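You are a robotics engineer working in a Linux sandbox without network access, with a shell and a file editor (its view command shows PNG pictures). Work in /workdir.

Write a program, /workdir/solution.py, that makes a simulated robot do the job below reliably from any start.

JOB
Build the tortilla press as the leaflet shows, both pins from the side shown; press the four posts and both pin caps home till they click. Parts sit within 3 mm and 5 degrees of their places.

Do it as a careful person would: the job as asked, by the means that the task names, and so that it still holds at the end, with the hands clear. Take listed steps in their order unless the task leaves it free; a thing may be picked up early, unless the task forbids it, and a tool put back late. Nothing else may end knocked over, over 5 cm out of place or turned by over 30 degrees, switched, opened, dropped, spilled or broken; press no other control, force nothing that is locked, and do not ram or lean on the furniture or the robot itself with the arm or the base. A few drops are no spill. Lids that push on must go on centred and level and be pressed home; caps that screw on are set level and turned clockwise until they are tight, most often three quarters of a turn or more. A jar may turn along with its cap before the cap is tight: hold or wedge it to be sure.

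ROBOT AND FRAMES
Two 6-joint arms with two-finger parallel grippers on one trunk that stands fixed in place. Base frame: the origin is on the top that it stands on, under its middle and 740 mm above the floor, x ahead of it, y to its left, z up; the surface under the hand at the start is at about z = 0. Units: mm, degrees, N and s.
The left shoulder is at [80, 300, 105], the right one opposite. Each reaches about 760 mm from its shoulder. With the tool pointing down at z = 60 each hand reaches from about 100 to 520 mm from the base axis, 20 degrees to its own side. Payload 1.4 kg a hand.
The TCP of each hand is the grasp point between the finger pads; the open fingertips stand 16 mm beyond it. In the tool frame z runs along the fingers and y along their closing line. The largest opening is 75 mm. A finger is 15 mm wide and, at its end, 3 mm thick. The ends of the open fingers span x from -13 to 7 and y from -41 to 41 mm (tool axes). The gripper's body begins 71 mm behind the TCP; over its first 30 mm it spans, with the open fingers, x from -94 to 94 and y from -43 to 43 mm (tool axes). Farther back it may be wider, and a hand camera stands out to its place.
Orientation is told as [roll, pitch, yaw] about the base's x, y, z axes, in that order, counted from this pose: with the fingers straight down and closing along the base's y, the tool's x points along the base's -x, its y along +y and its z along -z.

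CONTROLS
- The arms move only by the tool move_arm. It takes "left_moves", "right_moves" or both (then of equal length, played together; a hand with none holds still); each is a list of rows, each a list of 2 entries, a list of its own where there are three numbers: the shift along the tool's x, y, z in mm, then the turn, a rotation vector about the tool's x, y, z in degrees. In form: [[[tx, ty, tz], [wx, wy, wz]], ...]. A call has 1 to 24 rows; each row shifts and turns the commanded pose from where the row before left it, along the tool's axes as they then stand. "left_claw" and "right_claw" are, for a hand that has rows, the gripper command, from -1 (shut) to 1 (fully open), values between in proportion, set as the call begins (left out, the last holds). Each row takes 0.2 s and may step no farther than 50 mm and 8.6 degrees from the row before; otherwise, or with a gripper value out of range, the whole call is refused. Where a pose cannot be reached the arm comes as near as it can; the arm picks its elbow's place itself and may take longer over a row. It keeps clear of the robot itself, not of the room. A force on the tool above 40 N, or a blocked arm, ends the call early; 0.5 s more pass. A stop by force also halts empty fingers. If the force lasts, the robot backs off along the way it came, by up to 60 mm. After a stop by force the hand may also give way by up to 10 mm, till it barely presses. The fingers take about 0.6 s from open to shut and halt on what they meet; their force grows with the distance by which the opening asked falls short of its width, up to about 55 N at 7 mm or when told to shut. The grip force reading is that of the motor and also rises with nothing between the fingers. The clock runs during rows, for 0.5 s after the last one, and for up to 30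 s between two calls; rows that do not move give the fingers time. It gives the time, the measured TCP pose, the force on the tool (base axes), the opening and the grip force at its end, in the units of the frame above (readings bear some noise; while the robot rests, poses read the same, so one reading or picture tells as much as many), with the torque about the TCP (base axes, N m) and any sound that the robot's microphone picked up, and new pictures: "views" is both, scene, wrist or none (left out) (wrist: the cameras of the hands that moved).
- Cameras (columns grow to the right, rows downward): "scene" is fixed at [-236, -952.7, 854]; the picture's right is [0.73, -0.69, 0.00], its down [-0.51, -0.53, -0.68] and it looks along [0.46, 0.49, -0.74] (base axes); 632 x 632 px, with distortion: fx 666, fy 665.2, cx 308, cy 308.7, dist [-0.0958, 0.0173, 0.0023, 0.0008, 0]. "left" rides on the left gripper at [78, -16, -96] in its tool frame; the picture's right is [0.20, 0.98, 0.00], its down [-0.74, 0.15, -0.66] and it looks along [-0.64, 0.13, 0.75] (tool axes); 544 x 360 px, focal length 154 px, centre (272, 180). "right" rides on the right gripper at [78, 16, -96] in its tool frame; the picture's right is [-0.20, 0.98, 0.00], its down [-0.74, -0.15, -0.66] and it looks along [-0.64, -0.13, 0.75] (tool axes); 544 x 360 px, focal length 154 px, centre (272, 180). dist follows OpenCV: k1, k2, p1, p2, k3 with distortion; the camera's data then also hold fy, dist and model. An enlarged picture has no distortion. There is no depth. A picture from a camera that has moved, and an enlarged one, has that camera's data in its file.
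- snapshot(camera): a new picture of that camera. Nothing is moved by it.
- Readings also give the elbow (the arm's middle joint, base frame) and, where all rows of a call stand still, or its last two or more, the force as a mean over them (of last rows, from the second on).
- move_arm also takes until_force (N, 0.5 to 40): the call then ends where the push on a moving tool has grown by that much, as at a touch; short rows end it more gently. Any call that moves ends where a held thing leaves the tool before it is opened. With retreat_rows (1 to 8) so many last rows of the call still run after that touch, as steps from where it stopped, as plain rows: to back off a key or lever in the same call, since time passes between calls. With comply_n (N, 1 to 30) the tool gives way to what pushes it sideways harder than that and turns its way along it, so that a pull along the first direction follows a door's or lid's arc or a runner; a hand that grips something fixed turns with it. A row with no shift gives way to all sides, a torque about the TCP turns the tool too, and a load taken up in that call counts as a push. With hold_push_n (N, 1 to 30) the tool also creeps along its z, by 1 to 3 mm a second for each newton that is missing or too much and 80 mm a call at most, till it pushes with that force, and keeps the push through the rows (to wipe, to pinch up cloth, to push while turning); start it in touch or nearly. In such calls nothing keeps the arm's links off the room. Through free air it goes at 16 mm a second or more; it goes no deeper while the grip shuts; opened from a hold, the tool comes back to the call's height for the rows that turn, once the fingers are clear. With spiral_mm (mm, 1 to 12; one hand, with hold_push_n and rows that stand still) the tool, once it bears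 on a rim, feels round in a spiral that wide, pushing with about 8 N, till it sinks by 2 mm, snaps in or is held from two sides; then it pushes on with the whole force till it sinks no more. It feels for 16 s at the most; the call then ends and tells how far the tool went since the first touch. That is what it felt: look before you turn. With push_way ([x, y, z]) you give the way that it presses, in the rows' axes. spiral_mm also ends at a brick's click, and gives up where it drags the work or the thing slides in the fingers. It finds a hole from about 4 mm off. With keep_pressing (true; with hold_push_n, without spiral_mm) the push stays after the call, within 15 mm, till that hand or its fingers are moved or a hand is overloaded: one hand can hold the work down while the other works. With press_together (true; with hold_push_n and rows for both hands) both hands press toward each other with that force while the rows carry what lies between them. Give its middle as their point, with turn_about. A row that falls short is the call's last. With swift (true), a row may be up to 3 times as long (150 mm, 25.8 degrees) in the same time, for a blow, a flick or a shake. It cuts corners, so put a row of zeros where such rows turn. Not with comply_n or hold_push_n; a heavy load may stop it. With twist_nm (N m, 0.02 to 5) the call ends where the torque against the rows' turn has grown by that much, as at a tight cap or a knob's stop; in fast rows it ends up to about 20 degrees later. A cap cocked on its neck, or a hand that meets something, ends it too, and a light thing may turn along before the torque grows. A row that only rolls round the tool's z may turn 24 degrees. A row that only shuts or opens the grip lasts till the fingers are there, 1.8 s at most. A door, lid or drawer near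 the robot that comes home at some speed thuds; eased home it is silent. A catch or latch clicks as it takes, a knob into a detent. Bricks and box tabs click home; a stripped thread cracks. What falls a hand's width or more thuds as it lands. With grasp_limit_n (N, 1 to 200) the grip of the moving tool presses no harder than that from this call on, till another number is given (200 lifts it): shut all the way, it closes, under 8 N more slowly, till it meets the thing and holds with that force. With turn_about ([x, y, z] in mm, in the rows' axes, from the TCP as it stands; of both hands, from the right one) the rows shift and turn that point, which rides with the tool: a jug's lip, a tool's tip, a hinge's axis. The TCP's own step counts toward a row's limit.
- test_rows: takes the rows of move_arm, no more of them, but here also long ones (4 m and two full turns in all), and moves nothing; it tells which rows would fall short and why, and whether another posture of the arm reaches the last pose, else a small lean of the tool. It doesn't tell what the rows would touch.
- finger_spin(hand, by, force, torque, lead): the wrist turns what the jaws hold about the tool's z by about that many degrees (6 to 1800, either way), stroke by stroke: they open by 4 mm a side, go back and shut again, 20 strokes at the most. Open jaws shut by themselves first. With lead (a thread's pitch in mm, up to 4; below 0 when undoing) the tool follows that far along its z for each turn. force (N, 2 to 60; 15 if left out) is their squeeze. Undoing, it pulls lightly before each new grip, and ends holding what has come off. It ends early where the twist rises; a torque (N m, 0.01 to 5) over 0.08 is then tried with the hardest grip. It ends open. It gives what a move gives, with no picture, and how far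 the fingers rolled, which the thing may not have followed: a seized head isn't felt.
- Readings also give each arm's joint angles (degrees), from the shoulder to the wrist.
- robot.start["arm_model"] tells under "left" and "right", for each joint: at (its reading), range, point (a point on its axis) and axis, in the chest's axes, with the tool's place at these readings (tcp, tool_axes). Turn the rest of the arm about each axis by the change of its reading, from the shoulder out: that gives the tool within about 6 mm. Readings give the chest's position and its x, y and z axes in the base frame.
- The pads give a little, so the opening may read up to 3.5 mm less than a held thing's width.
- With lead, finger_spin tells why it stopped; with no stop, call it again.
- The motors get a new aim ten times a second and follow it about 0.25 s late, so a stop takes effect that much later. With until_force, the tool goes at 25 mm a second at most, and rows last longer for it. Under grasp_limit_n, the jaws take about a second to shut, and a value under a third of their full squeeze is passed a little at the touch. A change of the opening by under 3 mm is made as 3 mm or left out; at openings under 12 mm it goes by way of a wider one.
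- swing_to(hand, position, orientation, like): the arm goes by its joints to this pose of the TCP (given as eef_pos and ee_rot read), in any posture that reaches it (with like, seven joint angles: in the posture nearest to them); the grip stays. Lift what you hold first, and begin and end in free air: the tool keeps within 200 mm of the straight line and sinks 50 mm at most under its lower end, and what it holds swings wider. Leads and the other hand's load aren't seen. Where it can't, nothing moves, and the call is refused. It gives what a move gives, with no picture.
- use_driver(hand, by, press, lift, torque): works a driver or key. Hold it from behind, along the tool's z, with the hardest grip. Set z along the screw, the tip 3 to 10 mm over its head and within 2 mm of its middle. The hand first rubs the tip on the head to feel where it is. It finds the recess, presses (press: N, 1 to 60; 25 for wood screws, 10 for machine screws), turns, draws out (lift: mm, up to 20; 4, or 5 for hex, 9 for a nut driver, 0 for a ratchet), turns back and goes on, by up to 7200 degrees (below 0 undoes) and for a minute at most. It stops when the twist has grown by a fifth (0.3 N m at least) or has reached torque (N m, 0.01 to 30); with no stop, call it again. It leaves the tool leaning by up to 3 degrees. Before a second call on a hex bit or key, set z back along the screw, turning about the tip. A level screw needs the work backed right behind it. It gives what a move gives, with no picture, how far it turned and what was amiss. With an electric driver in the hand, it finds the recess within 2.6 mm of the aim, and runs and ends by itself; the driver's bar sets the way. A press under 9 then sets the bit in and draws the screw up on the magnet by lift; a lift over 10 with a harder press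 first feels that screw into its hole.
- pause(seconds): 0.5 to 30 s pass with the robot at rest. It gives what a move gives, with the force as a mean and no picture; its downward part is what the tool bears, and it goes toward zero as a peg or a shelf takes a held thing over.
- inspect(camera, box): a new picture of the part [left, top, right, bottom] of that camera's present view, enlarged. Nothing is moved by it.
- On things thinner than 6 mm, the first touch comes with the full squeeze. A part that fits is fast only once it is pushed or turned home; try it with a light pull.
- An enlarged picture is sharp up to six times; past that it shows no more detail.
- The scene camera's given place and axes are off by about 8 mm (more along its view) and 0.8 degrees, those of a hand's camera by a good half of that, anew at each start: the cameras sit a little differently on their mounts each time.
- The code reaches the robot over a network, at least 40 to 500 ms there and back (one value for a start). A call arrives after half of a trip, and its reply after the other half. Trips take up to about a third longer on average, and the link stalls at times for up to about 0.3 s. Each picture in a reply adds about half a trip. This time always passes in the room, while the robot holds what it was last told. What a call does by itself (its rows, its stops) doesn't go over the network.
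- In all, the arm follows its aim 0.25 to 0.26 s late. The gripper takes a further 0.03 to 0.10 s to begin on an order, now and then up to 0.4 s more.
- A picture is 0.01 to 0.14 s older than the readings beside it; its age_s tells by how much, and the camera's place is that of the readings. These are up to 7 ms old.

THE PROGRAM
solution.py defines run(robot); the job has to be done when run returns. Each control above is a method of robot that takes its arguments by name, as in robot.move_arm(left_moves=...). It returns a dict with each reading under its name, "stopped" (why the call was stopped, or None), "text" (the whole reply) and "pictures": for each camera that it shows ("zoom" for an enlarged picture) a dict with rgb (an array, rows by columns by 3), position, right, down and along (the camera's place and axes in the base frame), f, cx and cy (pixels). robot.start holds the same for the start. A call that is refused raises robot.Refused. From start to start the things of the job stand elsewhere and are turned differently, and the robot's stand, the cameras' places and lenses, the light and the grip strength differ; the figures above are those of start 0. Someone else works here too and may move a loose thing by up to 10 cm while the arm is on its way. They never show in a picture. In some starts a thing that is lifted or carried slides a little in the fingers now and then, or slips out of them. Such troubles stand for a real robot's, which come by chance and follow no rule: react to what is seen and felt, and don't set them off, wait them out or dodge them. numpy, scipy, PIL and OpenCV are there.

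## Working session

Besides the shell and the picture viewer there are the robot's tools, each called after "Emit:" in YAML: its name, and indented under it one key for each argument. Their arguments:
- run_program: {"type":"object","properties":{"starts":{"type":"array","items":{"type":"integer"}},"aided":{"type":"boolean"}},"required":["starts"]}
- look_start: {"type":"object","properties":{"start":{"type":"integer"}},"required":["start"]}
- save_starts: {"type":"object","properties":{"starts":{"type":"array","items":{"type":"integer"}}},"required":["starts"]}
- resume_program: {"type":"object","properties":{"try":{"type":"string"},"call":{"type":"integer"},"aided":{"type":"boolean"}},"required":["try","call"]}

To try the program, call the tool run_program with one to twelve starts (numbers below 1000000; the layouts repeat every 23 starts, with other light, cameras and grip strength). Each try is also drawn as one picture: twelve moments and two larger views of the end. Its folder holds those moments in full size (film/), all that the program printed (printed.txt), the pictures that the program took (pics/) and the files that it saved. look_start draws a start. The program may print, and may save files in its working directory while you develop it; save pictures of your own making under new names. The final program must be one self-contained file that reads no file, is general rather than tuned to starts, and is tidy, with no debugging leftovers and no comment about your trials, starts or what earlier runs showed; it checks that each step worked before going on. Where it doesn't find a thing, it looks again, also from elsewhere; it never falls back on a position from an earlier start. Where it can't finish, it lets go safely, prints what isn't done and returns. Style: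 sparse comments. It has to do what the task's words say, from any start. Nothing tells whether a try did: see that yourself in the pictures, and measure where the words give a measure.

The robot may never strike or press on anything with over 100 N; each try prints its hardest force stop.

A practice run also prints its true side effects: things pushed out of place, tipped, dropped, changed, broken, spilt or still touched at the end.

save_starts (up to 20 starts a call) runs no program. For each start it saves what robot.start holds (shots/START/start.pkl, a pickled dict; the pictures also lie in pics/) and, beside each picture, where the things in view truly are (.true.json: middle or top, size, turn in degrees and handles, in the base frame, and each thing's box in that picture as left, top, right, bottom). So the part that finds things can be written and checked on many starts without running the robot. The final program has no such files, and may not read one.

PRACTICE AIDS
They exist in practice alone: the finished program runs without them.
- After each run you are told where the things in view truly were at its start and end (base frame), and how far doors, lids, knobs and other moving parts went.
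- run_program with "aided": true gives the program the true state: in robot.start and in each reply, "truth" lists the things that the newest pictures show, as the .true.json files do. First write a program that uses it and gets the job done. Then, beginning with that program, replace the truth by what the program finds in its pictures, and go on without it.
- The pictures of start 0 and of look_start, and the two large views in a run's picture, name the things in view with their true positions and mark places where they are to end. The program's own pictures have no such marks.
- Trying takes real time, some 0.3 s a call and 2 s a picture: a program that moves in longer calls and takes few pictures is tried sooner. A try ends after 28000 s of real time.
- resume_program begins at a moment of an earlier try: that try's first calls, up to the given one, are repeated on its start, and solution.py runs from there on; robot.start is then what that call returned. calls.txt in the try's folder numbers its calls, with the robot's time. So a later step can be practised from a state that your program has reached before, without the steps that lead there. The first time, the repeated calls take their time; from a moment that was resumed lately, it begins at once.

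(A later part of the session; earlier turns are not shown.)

```bash
cd /workdir; cat src/e_arm.py src/f_cell.py
```

```text
class Trouble(Exception):
    """A step went wrong and may be tried again."""


class Arm:
    """Moves a hand in true poses; a filter learns from the pictures how these differ from the readings."""
    LASTING = [1.5, 1.5, 1.5, 2.5, 2.5, 2.5, 10, 10, 3, 0.25, 0.3, 0.7, 0.8]
    PASSING = np.array([0.3, 0.25, 0.3, 0.4, 0.4, 0.4])
    PLAY = np.array([0.12, 0.03, 0.04, 0.1, 0.1, 0.1])
    STIFFNESS = np.array([6, 6, 6, 0.26, 0.24, 0.24])
    LIMB_BALLS = 15

    def __init__(self, cell, side):
        start = cell.robot.start
        self.cell, self.side, self.sign = cell, side, 1 if side == "left" else -1
        self.chain = Chain(start["arm_model"][side], np.array(start["chest position"]))
        self.errors = np.zeros(19)
        self.doubt = np.diag(np.concatenate([self.LASTING, self.PASSING]) ** 2)
        self.hand, self.limbs = Thing(side + " hand"), Thing(side + " arm", T=np.eye(4))
        self.held = self.grip = self.first_grip = self.width = self.q = self.gap = None
        self.take_readings(start)
        self.aim = self.read
        self.mount = inv(self.read) @ camera_pose(cell.picture(side))
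        self.camera_y = -16 * self.sign

    def take_readings(self, reply):
        R = Rotation.from_euler("xyz", reply[self.side + "_ee_rot"], degrees=True).as_matrix() @ DOWN
        self.read = pose(R, reply[self.side + "_eef_pos"])
        self.force = np.array(reply[self.side + "_force"])
        q, gap = self.chain.joints(self.read), reply[self.side + "_finger_gap"]
        travel = 0 if self.q is None else np.linalg.norm(q - self.q)
        if travel > 0.25:
            keep = np.concatenate([np.ones(13), np.exp(-travel / 120 - (self.PLAY / self.PASSING) ** 2 / 2)])
            self.errors *= keep
            self.doubt *= np.outer(keep, keep)
            self.doubt[13:, 13:] += np.diag((1 - keep[13:] ** 2) * self.PASSING ** 2)
        if self.gap is None or abs(gap - self.gap) > 0.15:
            self.gap, self.hand.shape = gap, gripper_shape(max(gap, 0))
        self.q = q
        self.set_hand(self.true_pose(q, self.errors))

    def set_hand(self, T):
        self.hand.T = T
        if self.held:
            self.held.T = T @ self.grip

    def joint_errors(self, q, errors):
        lever = np.cumsum((np.sin(np.radians(np.cumsum(q[1:4]) - [0, self.chain.bend, 0])) * [2.6, 2.5, 1.3])[::-1])[::-1]
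        sideways = np.sin(np.radians(q[4])) * np.cos(np.radians(q[1:4].sum()))
        return errors[:6] + errors[13:] + np.concatenate([[0], errors[9:13] * [lever[0] - 3, lever[1] - 2, lever[2], sideways], [0]])

    def true_pose(self, q, errors):
        return shift(*errors[6:9]) @ self.chain.tool(q + self.joint_errors(q, errors))

    def joints_for(self, T):
        true = self.chain.joints(shift(*-self.errors[6:9]) @ T)
        return true - self.joint_errors(true - self.errors[:6], self.errors)

    def rough_joints(self, T):
        return self.chain.joints(shift(*-self.errors[6:9]) @ T) - self.errors[:6]

    def sensitivity(self):
        back = inv(self.true_pose(self.q, self.errors))
        return np.column_stack([10 * twist(back @ self.true_pose(self.q, self.errors + 0.1 * d)) for d in np.eye(19)])

    def spread(self):
        J = self.sensitivity()
        return np.linalg.cholesky(J @ self.doubt @ J.T + 1e-4 * np.eye(6))

    def loosen(self, times):
        self.doubt[13:, 13:] += np.diag((times * self.PASSING) ** 2)

    def learn(self):
        """Takes in the hand's pose as just fitted."""
        J, seen = self.sensitivity(), self.hand.T
        if self.held:
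            self.grip = inv(seen) @ self.held.T
            distance, angle = apart(inv(self.grip) @ Cell.PAD, inv(self.first_grip) @ Cell.PAD)
            if distance > 3.5 or angle > 4:
                self.first_grip = self.grip
        S = J @ self.doubt @ J.T + 1e-4 * np.eye(6)
        K = self.doubt @ J.T @ np.linalg.inv(S)
        for _ in range(2):
            self.errors = self.errors + K @ twist(inv(self.true_pose(self.q, self.errors)) @ seen)
        self.doubt = self.doubt - K @ (S - self.hand.covariance) @ K.T
        self.loosen(0.1)
        self.set_hand(self.true_pose(self.q, self.errors))

    def bones(self, q):
        """Shoulder, elbow, the knee of the forearm, wrist, and the wrist's last motor."""
        q = q + self.errors[:6]
        b, swing = self.chain.bones(q) + self.errors[6:9], rot(Z * q[0])
        return b[0], b[1], b[1] - 55 * (swing @ rot(Y * q[1:3].sum()))[:, 0], b[2], b[3] - 45 * (swing @ rot(Y * q[1:4].sum()))[:, 0]

    def balls(self, T, gap, q):
        """Gripper and limbs as balls in the room."""
        own, (shoulder, elbow, knee, wrist, motor) = gripper_balls(int(round(gap)), self.camera_y), self.bones(q)
        centres = np.vstack([apply(T, own[:, :3]), np.linspace(shoulder, elbow, 8)[1:], np.linspace(knee, wrist, 7), motor])
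        return centres, np.concatenate([own[:, 3], [42] * 6, [55, 52, 50], [45] * 5, [40]])

    def dress(self):
        shoulder, elbow, knee, wrist, motor = self.bones(self.q)
        s = self.limbs.shape = Shape().solid(beam(shoulder * (1, 1, 0), shoulder + 30 * Z, 54))
        for a, b, radius in ((shoulder, elbow, 46), (elbow, knee, 50), (knee, wrist, 46), (wrist, motor, 44)):
            s.solid(beam(a - 36 * unit(b - a), b + 36 * unit(b - a), radius))
        s.solid(apply(self.hand.T, beam((-20, 0, -108), (98, self.camera_y * 1.2, -96), 16)))

    def rows_to(self, aims):
        rows = []
        for T in aims:
            step = twist(inv(self.aim) @ T)
            rows.append([step[:3].tolist(), step[3:].tolist()])
            self.aim = T
        return rows

    def send(self, aims, gap=None, touching=False, **options):
        """Runs through poses given as they are read."""
        if gap is not None:
            options[self.side + "_claw"] = float(np.clip(gap / 37.5 - 1, -1, 1))
        for i in range(0, len(aims), 24):
            reply = self.cell.move(**{self.side + "_moves": self.rows_to(aims[i:i + 24])}, **options)
            if reply["stopped"]:
                break
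        self.keep_track(reply, touching)
        return reply

    def keep_track(self, reply, touching):
        """The commanded pose is not told; in free air the readings scatter about it."""
        distance, angle = apart(self.aim, self.read)
        if reply["stopped"] or "out of reach" in reply["text"] or not touching and (distance > 3.5 or angle > 1.5):
            self.aim = self.read
        elif not touching:
            self.aim = between(self.aim, self.read, 0.2)

    def aim_for(self, T):
        q = self.joints_for(T)
        if self.chain.slack(q) < -3:
            raise Trouble(f"the {self.side} hand cannot reach its aim")
        return self.chain.tool(q)

    def pushing(self, T, point, force):
        """The aim that holds the soft joints in a pose while a point of the hand pushes with a force."""
        q, point = self.joints_for(T), apply(inv(T), point)
        levers = np.array([apply(self.chain.tool(q + d) - self.chain.tool(q - d), point) for d in np.eye(6)]) / np.radians(2000)
        return self.chain.tool(q + levers @ force / self.STIFFNESS)

    def lines(self, poses, pace):
        return self.steps(map(self.aim_for, poses), pace)

    def steps(self, ends, pace):
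        aims = [self.aim]
        for end in ends:
            start, (distance, angle) = aims[-1], apart(aims[-1], end)
            aims += [between(start, end, s) for s in eased(max(distance / pace, angle / 6))]
        return aims[1:]

    def glide(self, T, pace=16, **options):
        return self.send(self.lines([T], pace), **options)

    def lift(self, height):
        q = np.clip(self.joints_for(backed(self.hand.T, height)), Chain.LOW - 2, Chain.HIGH + 2)
        self.send(self.steps([self.chain.tool(q)], 14))

    def trace(self, poses, pace):
        return self.send(self.lines(poses, pace), touching=True)

    def arrive(self, T, back):
        """Always comes in from the same side, so that the lag of the joints repeats and is made up for."""
        around = 4 * unit(np.cross(Z, T[:3, 3] - self.chain.foot))
        if self.send(self.lines([shift(*(back + around)) @ T, shift(*0.3 * back) @ T, T], 12))["stopped"]:
            raise Trouble(f"the {self.side} hand was stopped")
        self.aim = self.read

    def settle(self, T, pace=16, within=2.5):
        for _ in range(3):
            if self.glide(T, pace)["stopped"]:
                raise Trouble(f"the {self.side} hand was stopped")
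            if apart(self.hand.T, T)[0] < within:
                return
        if apart(self.hand.T, T)[0] > 5:
            raise Trouble(f"the {self.side} hand does not get to its aim")

    def wiggle(self, end, sides, rows=18, period=6):
        """Goes to a pose given as it is read, circling by two sideways offsets that fade at the end."""
        k = np.arange(1, rows + 1)
        size, turn = np.minimum(1, np.minimum(k / 2, (rows - k) / 3)), 2 * np.pi * k / period
        offsets = np.outer(size * np.sin(turn), sides[0]) + np.outer(size * np.cos(turn), sides[1])
        return self.send([shift(*d) @ between(self.aim, end, s) for d, s in zip(offsets, k / rows)], touching=True)

    def follow(self, path, gap=None):
        path = [self.chain.joints(self.aim), *path[1:]]
        dense = np.vstack([np.linspace(a, b, 2 + int(np.abs(b - a).max() / 2)) for a, b in zip(path, path[1:])])
        poses = [self.chain.tool(q) for q in dense]
        pace = 32 if self.held else 44
        effort = [max(*np.divide(apart(A, B), (pace, 7.8)), np.abs(b - a).max() / 12) for A, B, a, b in zip(poses, poses[1:], dense, dense[1:])]
        length = np.concatenate([[0], np.cumsum(np.add(effort, 1e-6))])
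        at = length[-1] * eased(length[-1])
        return self.send([self.chain.tool(q) for q in np.column_stack([np.interp(at, length, j) for j in dense.T])], gap)

    def set_gap(self, gap):
        self.send([self.aim] * 2, gap, touching=True)


def backed(tool, height):
    """The tool's pose moved as straight up as it can be without its fingers closing in on what is between them."""
    return shift(*height * unit(Z - tool[:3, 1] * np.clip(tool[2, 1], -0.8, 0.8))) @ tool


def eased(length):
    """Fractions of a way that is so many full steps long, starting and ending gently."""
    n = 1
    while True:
        k = np.arange(n)
        steps = np.minimum(1, np.minimum(0.5 * (k + 1), 0.3 * (n - k)))
        if steps.sum() >= length:
            return np.cumsum(steps) / steps.sum()
        n += 1


def table_grid(step):
    x, y = np.meshgrid(np.arange(-60, 760, step), np.arange(-860, 860, step))
    return np.column_stack([x.ravel(), y.ravel(), np.zeros(x.size)])


Match = namedtuple("Match", "merit agreed seen worst")


class Lost(Trouble):
    def __init__(self, thing):
        super().__init__(f"the {thing.name} is not seen where it was expected")
        self.thing = thing


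class Part(Thing):
    """A thing that rests on the table or on its parent, with the doubt about its pose (room axes)."""
    STILL = np.array([1.5, 1.5, 0.2, 0.15, 0.15, 0.6])
    PUT = np.array([2.5, 2.5, 0.3, 0.5, 0.5, 3.0])

    def __init__(self, name, shape, T=None, parent=None):
        super().__init__(name, shape, T)
        self.parent, self.doubt, self.floor, self.built = parent, self.PUT, None, False

    def middle(self):
        C = self.shape.corners()
        return apply(self.T, (C.min(0) + C.max(0)) / 2)

    def corners(self):
        return apply(self.T, self.shape.corners())

    def level(self):
        if self.floor is not None:
            up = self.T[:3, np.abs(self.T[2, :3]).argmax()]
            up, c = up * np.sign(up[2]), self.middle()
            self.T = pose(rot(unit(np.cross(up, Z)) * np.degrees(np.arccos(min(up[2], 1)))), c) @ shift(*-c) @ self.T
        low = self.corners()[:, 2].min()
        if self.floor is not None or low < 3:
            self.T = shift(0, 0, (self.floor or 0) - low) @ self.T


class Cell:
    """The robot, what it knows of the table, and how it looks and gets about."""
    IN_HAND = np.array([2.0, 0.4, 2.0, 1.2, 3.0, 1.0])
    PAD = shift(-0.5, 0, 9)

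    def __init__(self, robot):
        self.robot, self.things, self.clicks = robot, [], 0
        self.pictures = dict(robot.start["pictures"])
        self.arms = [Arm(self, side) for side in ("left", "right")]
        self.scene = Thing("scene camera", T=camera_pose(self.picture("scene")))
        stand = Shape().solid(beam(0 * Z, 85 * Z, 54)).solid(beam((0, 0, 60), (-180, 0, 720), 27))
        for arm in self.arms:
            foot = arm.chain.foot * (1, 1, 0)
            stand.solid(foot + corners_of((-35, -104, 30), (34, 104, 58)))
        self.stand = Thing("stand", stand, np.eye(4))
        eye, along = self.scene.T[:3, 3], self.scene.T[:3, 2]
        grid, self.rests = table_grid(30), {}
        self.keep_in_sight(grid[(np.linalg.norm(grid - eye + along * eye[2] / along[2], axis=1) < 400) & (grid[:, 0] > 60)])

    def picture(self, camera):
        if camera not in self.pictures:
            self.pictures[camera] = self.robot.snapshot(camera=camera)["pictures"][camera]
        return self.pictures[camera]

    def named(self, name):
        return [t for t in self.things if t.name == name]

    def other(self, arm):
        return self.arms[self.arms[0] is arm]

    def move(self, **call):
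        reply = self.robot.move_arm(**call)
        for arm in self.arms:
            arm.take_readings(reply)
        return self.listen(reply)

    def push(self, pushes, force):
        """Each hand holds its pose and pushes at its point along its direction."""
        ends = {arm: (arm.aim, arm.pushing(T, point, force * way)) for arm, (T, point, way) in pushes.items()}
        shares = eased(max(apart(*pair)[0] for pair in ends.values()) / 6)
        reply = self.move(**{arm.side + "_moves": arm.rows_to([between(*pair, s) for s in shares]) for arm, pair in ends.items()})
        for arm in pushes:
            arm.keep_track(reply, True)
        return reply

    def press(self, pushes):
        """Pushes harder and harder, then lets off; true if something clicked."""
        clicks = self.clicks
        for force in range(2, 51, 4):
            reply = self.push(pushes, force)
            log('  press', force, *[(twist(inv(T) @ arm.hand.T).round(1), arm.force) for arm, (T, _, _) in pushes.items()])
            if reply["stopped"] or self.clicks > clicks:
                break
        self.push(pushes, 0)
        return self.clicks > clicks

    def listen(self, reply):
        self.clicks += any("heard" in line and ("snap" in line or "click" in line) for line in reply["text"].lower().splitlines())
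        return reply

    def carry(self, thing, T, but=()):
        """Gives a thing a new pose and takes along what lies on it."""
        change, thing.T = T @ inv(thing.T), T
        for t in self.things:
            if t.parent is thing and t not in but:
                self.carry(t, change @ t.T, but)

    def screens(self, eye):
< truncated lines 330-337 >
...an arm, or None for the scene camera."""
        return View(picture, eye.hand if eye else self.scene, eye.mount if eye else np.eye(4), self.screens(eye))

    def enlarge(self, eye, box):
        reply = self.robot.inspect(camera=eye.side if eye else "scene", box=[int(v) for v in box])
        return self.listen(reply)["pictures"]["zoom"]

    def frame(self, eye, points, margin):
        """The box round some points in a camera's plain picture, that picture's size, and its pixels per mm."""
        p = self.picture(eye.side if eye else "scene")
        size = np.array(p["rgb"].shape[1::-1])
        C = apply(inv(eye.hand.T @ eye.mount if eye else self.scene.T), points)
        depth = np.maximum(C[:, 2:], 30)
        xy = C[:, :2] / depth
        xy = xy * (1 + p.get("dist", [0])[0] * np.minimum((xy ** 2).sum(1, keepdims=True), 1))
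        lo, hi = (np.clip(p["f"] * v + (p["cx"], p["cy"]), 0, size) for v in ((xy - margin / depth).min(0), (xy + margin / depth).max(0)))
        return lo, hi, size, p["f"] / np.median(depth)

    def zoom(self, eye, points, margin=10):
        lo, hi, size, _ = self.frame(eye, points, margin)
        half = size / 2 * max(1 / 6, *((hi - lo) / size))
        middle = np.clip((lo + hi) / 2, half, size - half)
        return self.view(eye, self.enlarge(eye, [*(middle - half), *(middle + half)]))

    def mosaic(self, eye, points, detail):
        """One picture of some points, put together from enlarged ones, with about so many pixels per mm."""
        lo, hi, size, plain = self.frame(eye, points, 0)
        counts = np.ceil((hi - lo + 1) / size * np.clip(0.9 * detail / plain, 1, 6)).astype(int)
        half = size / 2 * np.clip(1.06 * ((hi - lo) / counts / size).max(), 1 / 6, 1)
        middles = [np.clip(lo + (hi - lo) * (np.array(at) + 0.5) / counts, half, size - half) for at in np.ndindex(*counts)]
        tiles = [self.enlarge(eye, [*(middle - half), *(middle + half)]) for middle in middles]
        f = np.median([t["f"] for t in tiles])
        spans = np.array([(np.array([(0, 0), size]) - (t["cx"], t["cy"])) * f / t["f"] for t in tiles])
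        origin = spans[:, 0].min(0)
        rgb = np.zeros((*np.int32(spans[:, 1].max(0) - origin)[::-1], 3), np.uint8)
        for t, span in zip(tiles, spans):
            scale = f / t["f"]
            warp = np.column_stack([scale * np.eye(2), span[0] - origin + (scale - 1) / 2])
            cv2.warpAffine(np.ascontiguousarray(t["rgb"]), warp, rgb.shape[1::-1], rgb, cv2.INTER_LINEAR, cv2.BORDER_TRANSPARENT)
        return self.view(eye, dict(rgb=rgb, f=f, cx=-origin[0], cy=-origin[1]))

    def witness(self, eye, thing, focus, margin):
        """A further view with its camera fitted to the thing, or None if it shows too little of that."""
        view = self.zoom(eye, focus, margin)
        camera = view.carrier = Thing(T=view.carrier.T)
        spreads = [(shift(*thing.middle()), np.hypot(thing.doubt, (4, 4, 3, 0.4, 0.4, 0.7)))] + ([(eye.hand.T, eye.spread())] if eye else [])
        camera.T = thing.T @ inv(search([view], thing, spreads)) @ camera.T
        share, count = fit([(view, thing)], [camera], [Tie(None, camera, *spreads[0])])[0]
        return view if share > 0.65 and share * count > 40 else None

    def observe(self, arm, resting, focus, margin=10, witness=None, play=IN_HAND):
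        """Refines the pose of a hand, of resting things, which lie on the first of them, and, given play, of what it holds."""
        views = [self.zoom(arm, focus, margin + 2 * np.linalg.norm(arm.spread()[:3]))] + [witness] * bool(witness)
        for thing in resting:
            thing.level()
        everything = self.things + [view.carrier for view in views]
        before, results = [t.T for t in everything], []
        for times in (1, 2.5, 5):
            results.append((self.match(arm, views, resting, times, play), [(t.T, t.covariance) for t in everything]))
            for t, T in zip(everything, before):
                t.T = T
            if results[-1][0].agreed > 0.76:
                break
        match, state = max(results, key=lambda r: r[0].merit)
        if match.seen < 0.5:
            raise Lost(match.worst)
        for t, (T, covariance) in zip(everything, state):
            t.T, t.covariance = T, covariance
        arm.learn()
        for thing in resting:
            thing.doubt = np.minimum(thing.doubt, Part.STILL if thing.floor is not None else 1.5)

    def match(self, arm, views, resting, times, play):
        """Fits all poses with so many times the usual doubt; what strays far has to fit the better for it."""
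        root, held, cameras = resting[0], [arm.held] * bool(arm.held and play.any()), [view.carrier for view in views]
        spreads = {t: (shift(*t.middle()), t.doubt * (times, times, 1, 1, 1, times)) for t in resting}
        ties = [Tie(None, root, *spreads[root]), Tie(None, arm.hand, arm.hand.T, arm.spread())]
        ties += [Tie(root, camera, spreads[root][0], (3, 3, 3, 0.5, 0.5, 0.5)) for camera in cameras[1:]]
        loose, in_hand = [Tie(root, t, *spreads[t]) for t in resting[1:]], times * play
        if held:
            loose.append(Tie(arm.hand, Thing(T=arm.hand.T @ arm.first_grip), arm.hand.T @ self.PAD, in_hand))
            loose[-1].b = arm.held
        T = search(views[:1], root, [spreads[root], (arm.hand.T, arm.spread() * (0.8 + 0.4 * times))])
        arm.set_hand(root.T @ inv(T) @ arm.hand.T)
        was = root.T
        fit([(view, root) for view in views], [root] + cameras, ties)
        root.T, now = was, root.T
        self.carry(root, now)
        arm.set_hand(arm.hand.T)
        for thing in resting[1:]:
            self.carry(thing, search(views, thing, [(shift(*thing.middle()), spreads[thing][1])], 600))
        if held:
            arm.held.T = search(views, arm.held, [(arm.hand.T @ self.PAD, in_hand)], 900)
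        things, was = resting + held, [t.T for t in resting]
        quality = fit([(view, thing) for view in views for thing in things], things + cameras, ties + loose, 4.0)
        for thing, T in zip(resting, was):
            thing.T, now = T, thing.T
            self.carry(thing, now, resting)
        if not held:
            arm.set_hand(arm.hand.T)
        shares, counts = np.reshape(quality, (len(views), len(things), 2)).T
        seen = (shares * np.minimum(1, shares * counts / 15)).max(1)
        agreed = np.minimum(np.average(shares, 1, np.minimum(counts, 50) + 1e-6), seen)
        strain = sum(((times * tie.strain()) ** 2).sum() for tie in ties[:1] + loose)
        return Match(agreed.sum() - min(0.008 * strain, 0.25), agreed.min(), seen.min(), things[seen.argmin()])

    def gaps(self, centres, radii, ignore=()):
        """How far each ball is from the table and the things on it."""
        out = centres[:, 2] - radii
        for thing in self.things + [self.stand]:
            if thing not in ignore:
                P = apply(inv(thing.T), centres)
                for solid in thing.shape.solids:
                    if (((P - solid.centre) ** 2).sum(1) < (solid.radius + radii + 30) ** 2).any():
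                        out = np.minimum(out, solid.distance(P) - radii)
        return out

    def drop(self, part):
        """How far a part can go straight down before it touches something."""
        P = apply(part.T, part.shape.edges[::10, :3])
        return next((d for d in range(0, 400, 2) if self.gaps(P - d * Z, np.zeros(len(P)), [part]).min() < 0), 0)

    def room(self, arm, T, gap, ignore=(), q=None):
        """The clearance of each ball of the arm as a multiple of what it should have."""
        q = arm.rough_joints(T) if q is None else q
        centres, radii = arm.balls(T, gap, q)
        needed = np.minimum(1.3 + 0.07 * np.linalg.norm(centres - apply(T, self.PAD[:3, 3]), axis=1), 16)
        needed[:24] = 2.0
        gaps, (shoulder, elbow) = self.gaps(centres, radii, ignore), arm.bones(q)[:2]
        P, axis = centres[:-Arm.LIMB_BALLS] - shoulder, unit(elbow - shoulder)
        own = np.linalg.norm(P - np.outer(np.maximum(P @ axis, 0), axis), axis=1) - radii[:len(P)] - 40
        gaps[:len(P)] = np.minimum(gaps[:len(P)], own)
        return gaps / needed

    @staticmethod
    def spacing(a, b):
        return (np.linalg.norm(a[0][:, None] - b[0], axis=2) - a[1][:, None] - b[1]).min()

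    def freedom(self, arm, q, gap):
        T, other = arm.true_pose(q, arm.errors), self.other(arm)
        free = self.room(arm, T, gap, [arm.held], q)
        free[:24] /= 5
        free = [free.min()]
        mine, theirs = arm.balls(T, gap, q), other.balls(other.hand.T, other.gap, other.q)
        if arm.held:
            P = np.vstack([arm.held.shape.edges[::14, :3], arm.held.shape.corners()])
            load = apply(T @ arm.grip, P), np.zeros(len(P))
            free.append(self.gaps(*load, [arm.held]).min() / 12)
            mine = np.vstack([mine[0], load[0]]), np.concatenate([mine[1], load[1]])
        return min(*free, self.spacing(mine, theirs) / 20)

    def raised(self, arm, q, up, back):
        T = arm.chain.tool(q)
        out = (T[:3, 3] - arm.chain.foot) * (1, 1, 0)
        inward = unit(out) * min(back, max(np.linalg.norm(out) - 230, 0))
        return np.clip(arm.chain.joints(shift(*(up * Z - inward)) @ T), Chain.LOW + (1, 1, 12, 1, 1, 1), Chain.HIGH - 1)

    def route(self, arm, goal, gap):
        """A way by the joints that keeps clear of everything known, or None."""
        ends = [self.freedom(arm, q, gap) for q in (arm.q, goal)]
        best = (0.55, None)
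        for up, back in ((0, 0), (30, 0), (65, 15), (60, 110), (110, 60), (120, 200), (190, 130), (200, 300)):
            path = [arm.q] + [self.raised(arm, q, up, back) for q in (arm.q, goal) if up] + [goal]
            Q = np.vstack([np.linspace(a, b, 2 + int(np.abs((b - a) * (1, 1, 1, 0.5, 0.5, 0.4)).max() / 2.5))[1:] for a, b in zip(path, path[1:])])
            least = 9
            for q in Q[:-1]:
                wanted = min(1.5, *(max(0.8 * e, 0.05) + np.abs(q - p).max() / 25 for e, p in zip(ends, (arm.q, goal))))
                least = min(least, (self.freedom(arm, q, gap) - min(0, *ends)) / wanted)
                if least < best[0]:
                    break
            if least >= 1:
                return path
            best = max(best, (least, path), key=lambda b: b[0])
        return best[1]

    def rise(self, arm):
        """Lifts an empty hand till its fingers could shut on nothing."""
        height = max(range(0, 71, 10), key=lambda h: min(self.freedom(arm, arm.rough_joints(backed(arm.hand.T, h)), 0), 1))
        if height:
            arm.lift(height)

    def travel(self, arm, goal, gap=None):
        """Goes to a pose or to joint angles, first sending the other arm away if it is in the way."""
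        goal = arm.joints_for(goal) if goal.ndim == 2 else goal
        if arm.chain.slack(goal) < -3:
            raise Trouble(f"the {arm.side} hand cannot reach its aim")
        if gap is not None and gap < arm.gap - 2:
            self.rise(arm)
        widest = max(arm.gap, gap or 0)
        path = self.route(arm, goal, widest)
        if path is None:
            raise Trouble(f"the {arm.side} hand finds no free way")
        if arm.follow(path, gap)["stopped"]:
            raise Trouble(f"the {arm.side} hand was stopped on its way")

    def park(self, arm):
        if np.abs(self.rests[arm] - arm.q).max() > 5:
            self.travel(arm, self.rests[arm])

    def keep_in_sight(self, points):
        """Chooses for each arm a place to wait where it hides few of the points from the scene camera."""
        eye = self.scene.T[:3, 3]
        rays = (points - eye) / np.linalg.norm(points - eye, axis=1, keepdims=True)

        def cost(arm, q):
            centres, radii = arm.balls(arm.chain.tool(q), 75, q)
            hidden = ((centres - eye) ** 2).sum(1) - (rays @ (centres - eye).T) ** 2 < (radii + 10) ** 2
            return hidden.any(1).mean() + abs(q[0]) / 1500 + q[1] / 800

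        for arm in self.arms:
            choices = [np.array([swing * arm.sign, *bends, 0, 0.0]) for swing in range(55, 131, 15) for bends in ((-18, 105, 70), (0, 88, 69))]
            self.rests[arm] = min(choices, key=lambda q: cost(arm, q))

    def overlook(self, target, distance, ways=(-Z,), arms=None, showing=None):
        """Brings one of the hands' cameras to look at a point, as nearly as it can in one of the ways; it may have to show a thing's points."""
        sight = pose(rot(-Y * 14))
        leaning = [unit(way + lean * side) for way in ways for lean in (0.02, 0.3, 0.6, 1.0) for side in spokes(way, 8)]
        poses = np.array([pose(np.column_stack([x, np.cross(z, x), z]), target - far * distance * z) @ inv(sight)
                          for far in (1, 0.8) for z in leaning for x in spokes(z, 12)])
        choices = []
        for arm in arms or self.arms:
            q = arm.rough_joints(poses @ shift(*-arm.mount[:3, 3]))
            slack, probe = arm.chain.slack(q), self.view(arm, self.picture(arm.side))
            probe.screens = [(t, margin) for t, margin in probe.screens if t is not arm.hand]
            cost = 6 * (1 - (poses[:, :3, :3] @ sight[:3, 2] @ np.transpose(ways)).max(1)) + np.abs(q - arm.q).max(1) / 400
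            cost += np.maximum(15 - slack, 0) / 30 + 1 - np.linalg.norm(poses[:, :3, 3] - target, axis=1) / distance
            choices += [(c, arm, joints, probe) for c, joints in zip(cost[slack > 3], q[slack > 3])]
        for _, arm, q, probe in sorted(choices, key=lambda c: c[0])[:150 * len(ways)]:
            probe.carrier = Thing(T=arm.true_pose(q, arm.errors))
            if probe.carrier.T[2, 3] > 125 and (not showing or probe.shows(*showing).mean() > 0.85):
                if self.freedom(arm, q, arm.gap) > 2 and self.route(arm, q, arm.gap):
                    self.travel(arm, q)
                    return arm
        return None

    def find_fingers(self, arm):
        """Finds where the hand's camera truly sits from the outline of the fingers."""
        camera, sights = Thing(T=np.eye(4)), []
        for gap, half in ((75, 84), (24, 57)):
            if abs(arm.gap - gap) > 3:
                arm.set_gap(gap)
            p = self.picture(arm.side)
            box = [p["cx"] - half, p["cy"] - half / 1.5, p["cx"] + half, p["cy"] + half / 1.5]
            fingers = gripper_shape(arm.gap)
            fingers.solids = []
            sights.append((View(self.enlarge(arm, box), camera, arm.mount), Thing("fingers", fingers, np.eye(4))))
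        spread = (arm.mount, np.array([4.5, 4.5, 8, 0.4, 0.4, 0.4]))
        tie, results = Tie(None, camera, *spread), []
        for view, fingers in sights:
            camera.T = np.eye(4)
            camera.T = inv(search([view], fingers, [spread], 3000))
            results.append((min(share for share, _ in fit(sights, [camera], [tie], 8.0)), camera.T))
        share, T = max(results, key=lambda r: r[0])
        if share > 0.7:
            arm.mount = T @ arm.mount
        return share > 0.7
```

```bash
cd /workdir; cat src/g_find.py
```

```text
POSTS = {"short post": (24, 60, HINGE_X), "tall post": (32, 84, FULCRUM_X)}
Bar = namedtuple("Bar", "seat x z hold hover clear pitch")
BARS = {"lid": Bar(shift(0, 0, DECK), HINGE_X, 57, (4.5, 32, (-10, 0, 10)), (18, 0, 70), 26, 0),
        "lever": Bar(shift(0, 0, DECK + 42), FULCRUM_X, 81, (15, 14, (-12, 0, 12)), (0, 0, 52), 9, 4)}
SMALL = (*POSTS, "pin", "cap")
PARTS = ("base", "lid", "lever", *SMALL)
HALF_TURN = pose(rot(180 * Z))
UPRIGHT = (np.eye(3),)
ON_ANY_FACE = (rot(90 * X), rot(90 * Y), np.eye(3), rot(180 * X))

# A spot is a dark place that tells a part's ends apart: its point, two lighter points beside it, and its normal.
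Kind = namedtuple("Kind", "shape count colour fill enough rests flip spots", defaults=(0.75, 0.8, UPRIGHT, None, ()))


def holes(x, y, z):
    return [np.array([(x, side * y, z), (x + 7.2, side * y, z), (x - 7.2, side * y, z), side * Y]) for side in (-1, 1)]


def post_kind(name, colour):
    width, height, _ = POSTS[name]
    return Kind(post_shape(width, height), 2, colour, rests=ON_ANY_FACE, flip=about(height / 2 * Z, 180 * Y), spots=holes(0, 8, height - 15))


KINDS = {
    "base": Kind(base_shape(), 1, "wood", flip=HALF_TURN),
    "lid": Kind(lid_shape(), 1, "wood", flip=HALF_TURN),
    "board": Kind(board_shape(), 1, "wood", flip=HALF_TURN,
                  spots=[np.array([(x, y, z), (-27, 10, 8), (24, 5, 8), Z]) for x, y, z in CAP_PLACES]),
    "rack": Kind(rack_shape(), 1, "wood"),
    "crate": Kind(crate_shape(), 1, "wood"),
    "leaflet": Kind(leaflet_shape(), 1, "paper", 0.5),
    "lever": Kind(lever_shape(), 1, "red", enough=0.74, flip=about(10.5 * X, 180 * Z),
                  spots=[np.array([(125, 0, 27), (80, 0, 24), (65, 0, 24), Z])] + holes(FULCRUM_X, 15, 12)),
    "tall post": post_kind("tall post", "red"),
    "jar": Kind(jar_shape(), 2, "red", 0.3, 0.5),
    "short post": post_kind("short post", "brown"),
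    "pin": Kind(pin_shape(), 2, "brass", 0.5, 0.66, (rot(-4 * X),)),
    "cap": Kind(cap_shape(), 2, "black", rests=(np.eye(3), rot(90 * X), rot(-90 * X)), flip=HALF_TURN, spots=holes(0, 9, 0)[:1]),
}
Sighting = namedtuple("Sighting", "score seen oriented flat thing")


def core_of(name):
    """Points that show a thing's own colour from every side."""
    if name == "jar":
        return 18 * Z + 18 * spokes(Z, 10)
    if name == "leaflet":
        return np.array([(-99 + 155 * s, y, 265 * s) for s in (0.05, 0.33, 0.62, 0.9) for y in (-190, -95, 0, 95, 190)])
    solid = KINDS[name].shape.solids[0]
    return np.vstack([solid.centre, solid.centre + 0.62 * (solid.corners[::len(solid.corners) // 8] - solid.centre)])


def floors(things, P):
    """The height of the top that a small part would lie on at each point."""
    out = np.zeros(len(P))
    for thing in things:
        if KINDS[thing.name].colour == "wood":
            solid = thing.shape.solids[0]
            top = apply(thing.T, solid.corners)[:, 2].max()
            within = solid.distance(apply(inv(thing.T), P * (1, 1, 0) + (top - 4) * Z)) < 0
            out[within] = np.maximum(out[within], round(top, 1))
    return out


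class Finder:
    """Finds things in one view by their colour and their edges."""

    def __init__(self, cell, view):
        self.cell, self.view, self.depth_doubt = cell, view, 4.0
        self.tones = np.log(cv2.GaussianBlur(view.rgb.astype(np.float32), (0, 0), 1.0) + 12)
        r, g, b = np.moveaxis(self.tones, 2, 0)
        hues = np.dstack([r - g, g - b, g])
        uv = view.project(table_grid(10))
        table = self.at(hues, uv[view.inside(uv) & ~self.at(self.cover(0), uv)])
        table = table[(np.abs(table[:, :2] - 0.04) < 0.14).all(1) & (table[:, 2] > 4)]
        red, yellow, light = np.moveaxis(hues - (np.median(table, 0) if len(table) > 30 else (0.04, 0.05, 5)), 2, 0)
        grey = (np.abs(red) < 0.15) & (np.abs(yellow) < 0.12)
        self.colours = {
            "wood": (yellow > 0.11) & (yellow < 0.7) & (red < 0.75 * yellow + 0.1),
            "red": (red > 0.25) & (red > 0.9 * yellow),
            "brown": (red > 0.11) & (red < 0.55) & (red > yellow) & (light < 0),
            "brass": (yellow > 0.42) & (red < 0.65 * yellow),
            "black": grey & (light < -0.5),
            "grey": grey,
            "paper": (red < 0.2) & (yellow < 0.25) & (light > -0.45),
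        }

    def at(self, image, uv):
        uv = np.clip(np.rint(uv), 0, self.view.size - 1).astype(int)
        return image[uv[..., 1], uv[..., 0]]

    def cover(self, level):
        """The pixels that are taken by the robot and by known things that rise above a level."""
        view, mask = self.view, np.zeros(self.view.size[::-1], np.uint8)
        for thing, _ in view.screens:
            for solid in thing.shape.solids:
                P = apply(thing.T, solid.corners)
                C = apply(inv(view.T), P)
                if P[:, 2].max() > level + 3 and (C[:, 2] > 15).sum() > 2:
                    hull = cv2.convexHull(np.int32(view.pixels(C[C[:, 2] > 15]).clip(-9000, 9000)))
                    cv2.fillConvexPoly(mask, hull, 1)
        return mask > 0

    def guesses(self, name, shape, keep=7):
        """The likeliest poses from a search over all places, turns and ways to rest."""
        kind, view, core = KINDS[name], self.view, core_of(name)
        size = np.ptp(shape.corners(), axis=0).max()
        step, found = np.clip(size / 24, 2.5, 10), []
        yaws = {"jar": [0], "leaflet": range(-27, 28, 3)}.get(name, np.arange(0, 360, np.clip(900 / size, 4, 15)))
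        grid = table_grid(step)
        grid = grid[view.inside(view.project(grid), -view.f * size / 600) & (apply(inv(view.T), grid)[:, 2] > 60)]
        grid[:, 2] = floors(self.cell.things, grid) if name in SMALL else 0
        for level in np.unique(grid[:, 2]):
            # 1: the right colour, 0: hidden, -1: another colour
            cover, own = self.cover(level), self.colours[kind.colour]
            cover[[0, -1]] = cover[:, [0, -1]] = True
            fitting = np.where(cover, 0, np.where(own, 1, -1)).astype(np.int8)
            ground = cover | ~own & (self.colours["grey"] | self.colours["wood"] & (level > 0))
            for R in kind.rests:
                rest = pose(R, -(R @ core.mean(0)) * (1, 1, 0) - (shape.corners() @ R[2]).min() * Z)
                halo = spokes(Z, 12) * (np.ptp(apply(rest, shape.corners()), axis=0) * 0.7 + 14)
                P = grid[grid[:, 2] == level]
                if size < 100:
                    P = P[self.at(fitting, view.project(P + apply(rest, core.mean(0)))) > 0]
                for yaw in yaws:
                    T = flat(0, 0, yaw) @ rest
                    votes = self.at(fitting, view.project(P[:, None] + apply(T, core)))
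                    places = P[((votes > 0).mean(1) > 0.29) & ((votes < 0).mean(1) <= 1 - kind.fill)]
                    if size < 100:
                        places = places[self.at(ground, view.project(places[:, None] + apply(flat(0, 0, yaw), halo))).mean(1) > 0.6]
                    found += self.rate(shape, T, places, step)
        out, k = [], np.ptp(shape.corners(), axis=0).argmax()

        def alike(T, U):
            cos = T[:3, k] @ U[:3, k]
            return np.linalg.norm(apply(T - U, core.mean(0))) < size / 3 and (abs(cos) if name in SMALL else cos) > 0.9

        for _, T in sorted(found, key=lambda f: -f[0]):
            if len(out) < keep and not any(alike(T, U) for U in out):
                out.append(T)
        return out

    def rate(self, shape, T, places, step):
        view, out = self.view, []
        tiles = np.floor(places[:, :2] / (0.3 * view.T[2, 3] + 60)) @ (1, 100)
        for tile in np.unique(tiles):
            poses = np.tile(T, ((tiles == tile).sum(), 1, 1))
            poses[:, :3, 3] += places[tiles == tile]
            middle = poses[len(poses) // 2]
            edges = shape.outline(apply(inv(middle), view.T[:3, 3]))
            scale = view.f / np.linalg.norm(middle[:3, 3] - view.T[:3, 3])
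            score = view.agreement([a[::1 + len(a) // 70] for a in edges], poses, max(2.0, 0.6 * step * scale))
            out += [(score[k], poses[k]) for k in np.argsort(-score)[:4]]
        return out

    def judge(self, thing):
        """How well the picture bears a thing out, what share of it can be seen, and how dark its spots are."""
        view, kind = self.view, KINDS[thing.name]
        samples = view.samples(thing, 3.0)
        whole = len(view.samples(thing, 3.0, True)[0])
        if len(samples[0]) < 12:
            return 0.0, 0.0, 0.0
        share = edge_rows(view, thing, samples, 0.9)[2] @ samples[2] / samples[2].sum()
        core = apply(thing.T, core_of(thing.name))
        fill = self.at(self.colours[kind.colour], view.project(core))[view.shows(core, thing)]
        darks = []
        for spot in kind.spots:
            P, normal = apply(thing.T, spot[:3]), thing.T[:3, :3] @ spot[3]
            if view.shows(P, thing).all() and normal @ unit(view.T[:3, 3] - P[0]) > 0.3:
                tones = self.at(self.tones[..., 0], view.project(P))
                darks.append(np.clip((tones[1:].min() - tones[0] - 0.2) / 0.2, -1, 1))
        dark = np.mean(darks or [0])
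        return share * min(1, 0.3 + fill.sum() / max(len(fill), 1) / kind.fill) + 0.1 * dark, len(samples[0]) / whole, dark

    def refine(self, thing, slack, lean=0.0):
        size, ray = np.ptp(thing.corners(), axis=0).max(), unit(thing.middle() - self.view.T[:3, 3])
        tilt = lean + 0.06 * self.depth_doubt + 0.3
        root = np.diag([slack, slack, 0.3 + lean * size / 200, tilt, tilt, min(8, 120 * slack / size)])
        root[:3, 2] += self.depth_doubt * ray
        spread = (shift(*thing.middle()), root)
        tie = Tie(None, thing, *spread)
        thing.T = search([self.view], thing, [spread], 1800 if lean else 480)
        fit([(self.view, thing)], [thing], [tie], 3 + size / 100)
        return self.judge(thing)

    def denies(self, thing):
        """Whether the place of a known thing is in plain sight and the thing is not there."""
        T = thing.T
        score, seen, _ = self.refine(thing, 3)
        thing.T = T
        return seen > 0.7 and score < KINDS[thing.name].enough - 0.3

    def sight(self, name, shape, T, lean=0.0, before=None):
        """Refines a guess, and the same one turned end for end unless a pose before tells; with lean it need not lie flat."""
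        kind = KINDS[name]
        thing = Part(name, shape, T @ kind.flip if before is not None and T[:3, 0] @ before[:3, 0] < 0 else T)
        slack = np.clip(np.ptp(shape.corners(), axis=0).max() / 30, 2, 7) * (1 + lean / 10)
        first = (*self.refine(thing, slack, lean), thing)
        if kind.flip is None or before is not None or first[0] < 0.4:
            return Sighting(*first[:2], True, not lean, thing)
        twin = Part(name, shape, thing.T @ kind.flip)
        worse, (score, seen, dark, thing) = sorted([first, (*self.refine(twin, 1.5), twin)], key=lambda r: r[0])
        told = not kind.spots or dark > -0.1 and dark - worse[2] > 0.7 and (dark > 0 or name == "cap")
        return Sighting(score, seen, told and score - worse[0] > 0.06, not lean, thing)

    def sightings(self, part, shape):
        name, enough = part.name, KINDS[part.name].enough
        holders = self.cell.named("base" if name in BARS else "board")
        places = [shift(*p) for p in {"pin": PIN_PLACES, "cap": CAP_PLACES}.get(name, ())]
        before = part.T if name in ("base", "board") else None
        out = [self.sight(name, shape, T, 0, before) for T in self.guesses(name, shape)] if holders or not places else []
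        if name in PARTS[1:]:
            doubtful = sorted([s for s in out if 0.4 < s.score < enough and s.seen > 0.6], key=lambda s: -s.score)
            fallen = [] if part.T is None else [shift(0, 0, -depth) @ part.T for depth in {0, self.cell.drop(part)}]
            for T in [s.thing.T for s in doubtful[:2]] + fallen:
                s = self.sight(name, shape, T, 9)
                if -7 < s.thing.corners()[:, 2].min() < 75:
                    out.append(s._replace(score=s.score - 0.04))
        if before is not None:
            s = self.sight(name, shape, before, 0, before)
            out.append(s._replace(score=s.score + (0.25 if name == "base" else 0.05)))
        for holder in holders:
            for place in [BARS[name].seat] if name in BARS and part.T is not None else places:
                thing = Part(name, shape, holder.T @ place, holder)
                score, seen, _ = self.refine(thing, 2.5 if name in BARS else 0.8)
                out.append(Sighting(score + (0.1 if name in BARS else 0.27), seen, True, False, thing))
        return sorted(out, key=lambda s: -s.score)


class Survey:
    """Looks for missing things, first with the scene camera, then with the hands' cameras where it has not seen."""
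    STEP = 20

    def __init__(self, cell):
        self.cell, self.grid = cell, table_grid(self.STEP)
        self.missing = [Part(name, kind.shape) for name, kind in KINDS.items() for _ in range(kind.count)]
        self.unseen, self.hints, self.spent = np.ones(len(self.grid)), [], {}
        self.riders, self.trained, self.aligned, self.mislaid = [], [], False, set()

    def forget(self, thing):
        if thing in self.cell.things:
            self.cell.things.remove(thing)
            (self.riders if thing.built else self.missing).append(thing)
            self.mislaid.add(thing.name)
            for other in [t for t in self.cell.things if t.parent is thing]:
                self.forget(other)

    def whole(self, part):
        """A missing part's shape with all that is built onto it."""
        shape = part.shape
        for rider in self.riders:
            shape = shape.joined(rider.shape, inv(part.T) @ rider.T) if rider.parent is part else shape
        return shape

    def clashes(self, thing):
        """Whether it would take up room that something else has."""
        solid = thing.shape.solids[0]
        inner = apply(thing.T, np.vstack([solid.centre, solid.centre + 0.6 * (solid.corners - solid.centre)]))
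        inner[:, 2] += max(0, -thing.corners()[:, 2].min())
        return self.cell.gaps(inner, np.zeros(len(inner))).min() < -1.5

    def reach(self, P):
        return np.min([np.linalg.norm(P - arm.chain.foot, axis=-1) for arm in self.cell.arms], 0)

    def take(self, finder, part, found, lies_flat):
        cell, view = self.cell, finder.view
        self.missing.remove(part)
        if part.T is None:
            part.T = found.T
        cell.things += [t for t in self.riders if t.parent is part]
        self.riders = [t for t in self.riders if t.parent is not part]
        cell.carry(part, found.T)
        level = floors(cell.things, part.middle()[None])[0] if part.name in SMALL else 0
        below = [t for t in cell.things if level and floors([t], part.middle()[None])[0] == level]
        part.parent, part.floor = found.parent or next(iter(below), None), level if lies_flat else None
        part.doubt = np.array([5, 5, 0.3, 0.5, 0.5, 2.5] if lies_flat else [1.5, 1.5, 0.3, 0.3, 0.3, 0.8] if found.parent else [5, 5, 4, 3, 3, 3])
        part.level()
        cell.things.append(part)
        view.screens.append((part, 0.7))
        if part.name == "base":
            cell.keep_in_sight(apply(part.T, [(x, y, 50) for x in range(-130, 131, 20) for y in range(-100, 101, 25)]))
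        if view.carrier is cell.scene and not self.aligned and KINDS[part.name].colour == "wood":
            self.align(view)
            finder.depth_doubt = max(4.0, finder.depth_doubt / 2)

    def align(self, view):
        """Corrects the scene camera's height and tilt, so that what it has found lies flat on the table."""
        things, scene = self.cell.things, self.cell.scene
        ties = [Tie(None, t, shift(*t.middle()), (30, 30, 0.1, 0.03, 0.03, 5)) for t in things]
        ties.append(Tie(None, Thing(T=camera_pose(self.cell.picture("scene"))), scene.T, (7, 7, 12, 0.7, 0.7, 0.7)))
        ties[-1].b = scene
        for width in (14.0, 3.0):
            fit([(view, t) for t in things], things + [scene], ties, width)

    def examine(self, view, names=KINDS, doubting=False):
        finder, cell = Finder(self.cell, view), self.cell
        if view.carrier is cell.scene and not self.aligned:
            finder.depth_doubt = 20.0
        for thing in [t for t in cell.things if doubting and not t.built and t.name != "base"]:
            if thing in cell.things and finder.denies(thing):
                log('  gone', thing.name, thing.middle().round())
                self.forget(thing)
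        view.screens = cell.screens(next((arm for arm in cell.arms if arm.hand is view.carrier), None))
        # The wooden things are much alike, so the best sightings among them are taken first.
        for name, extra in [(n, 0.1) for n in names if KINDS[n].colour == "wood"] + [(n, 0) for n in names]:
            wanted = [t for t in self.missing if t.name == name]
            for s in finder.sightings(wanted[-1], self.whole(wanted[-1])) if wanted else ():
                if wanted and s.seen > 0.15 and s.score > KINDS[name].enough - 0.15 and not self.clashes(s.thing):
                    log('  sight', name, '%.2f %.2f %d' % s[:3], s.thing.middle().round())
                    if s.score > KINDS[name].enough + extra and s.seen > (0.65 if name == "leaflet" else 0.5) and s.oriented:
                        self.take(finder, wanted.pop(), s.thing, s.flat)
                    elif self.reach(s.thing.middle()) < 680:
                        self.hints.append((s.score * min(1, 0.5 + s.seen) + 0.3 * (name == "leaflet"), s.thing))
        self.aligned = self.aligned or bool(cell.things)
        P = self.grid + np.outer(floors(cell.things, self.grid) + 10, Z)
        sharp = view.f / np.linalg.norm(P - view.T[:3, 3], axis=1) > 0.7
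        self.unseen[sharp & view.shows(P)] *= 0.1

    def look_from(self, arm, target):
        cell = self.cell
        plain = cell.view(arm, cell.picture(arm.side))
        anchors = [t for t in cell.things if KINDS[t.name].colour == "wood" and not t.built]
        shown = [len(plain.samples(t)[0]) for t in anchors]
        if max(shown, default=0) > 25:
            anchor = anchors[int(np.argmax(shown))]
            try:
                cell.observe(arm, [anchor], anchor.corners())
            except Lost:
                self.forget(anchor)
        self.examine(cell.mosaic(arm, target + 185 * spokes(Z, 12), 1.4))
        if not cell.named("leaflet"):
            self.examine(cell.view(arm, cell.robot.snapshot(camera=arm.side)["pictures"][arm.side]), ["leaflet"])

    def next_target(self, needed, thorough):
        """Where to look next, from how far and in which directions; None if there is no need to."""
        cell, names = self.cell, [t.name for t in self.missing]
        urgent = [t for t in self.missing if t.name in needed]
        if not urgent and not (thorough and self.missing):
            return None
        self.hints = sorted([(w, t) for w, t in self.hints if t.name in names and (t in urgent or not self.clashes(t))], key=lambda h: h[0])
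        while self.hints and self.hints[-1][0] > 0.6:
            thing = self.hints[-1][1]
            self.hints = [(w, t) for w, t in self.hints if np.linalg.norm(t.middle() - thing.middle()) > 60]
            visits = self.spent[tuple(thing.middle() // 70)] = self.spent.get(tuple(thing.middle() // 70), 0) + 1
            if visits <= 2 and thing.name == "leaflet":
                return thing.middle(), 420, [unit(thing.T[:3, 0] - 0.8 * Z)]
            if visits <= 2:
                side = thing.T[:3, 1] * (1, 1, 0) * (-1) ** visits
                return thing.middle(), 230 if thing.name == "cap" else 330, [unit(side * (thing.name in SMALL) - Z)]
        places = [t.middle() for t in urgent if t.T is not None] or [t.middle() for t in cell.things if t.name in PARTS] or [(300, 0, 0)]
        near = np.linalg.norm(self.grid[:, None] - places, axis=2).min(1)
        interest = self.unseen * (np.exp(-(near / 170) ** 2) + 0.15 * bool(urgent)) * (self.reach(self.grid) < 620) * (self.grid[:, 0] > 0)
        interest = cv2.GaussianBlur(interest.reshape(len(np.unique(self.grid[:, 1])), -1), (0, 0), 70 / self.STEP).ravel()
        return (self.grid[interest.argmax()], 340, [-Z]) if urgent or interest.max() > 0.25 else None

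    def run(self, needed=(), thorough=False):
        """Looks for what is needed and for what has been mislaid; if thorough, for all that may stand in the way."""
        cell, grid = self.cell, table_grid(60)
        self.unseen, self.spent, self.hints = np.ones(len(self.grid)), {}, []
        self.examine(cell.mosaic(None, np.vstack([grid, grid + 270 * Z]), 1.5), doubting=True)
        needed = {*needed, *self.mislaid}
        self.hints += [(0.62, t) for t in self.missing if t.name in needed and t.T is not None]
        for _ in range(14):
            fresh = [arm for arm in cell.arms if arm not in self.trained and cell.named("base")][:1]
            choice = (cell.named("base")[0].middle(), 330, [-Z]) if fresh else self.next_target(needed | self.mislaid, thorough)
            if choice is None:
                break
            self.trained += fresh
            arm = cell.overlook(*choice, fresh)
            log('survey', [t.name for t in self.missing], choice[0].round(), arm and arm.side)
            if arm:
                self.look_from(arm, choice[0])
                cell.park(arm)
            self.unseen[np.linalg.norm(self.grid - choice[0], axis=1) < 90] *= 0.3
        self.mislaid.clear()
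```

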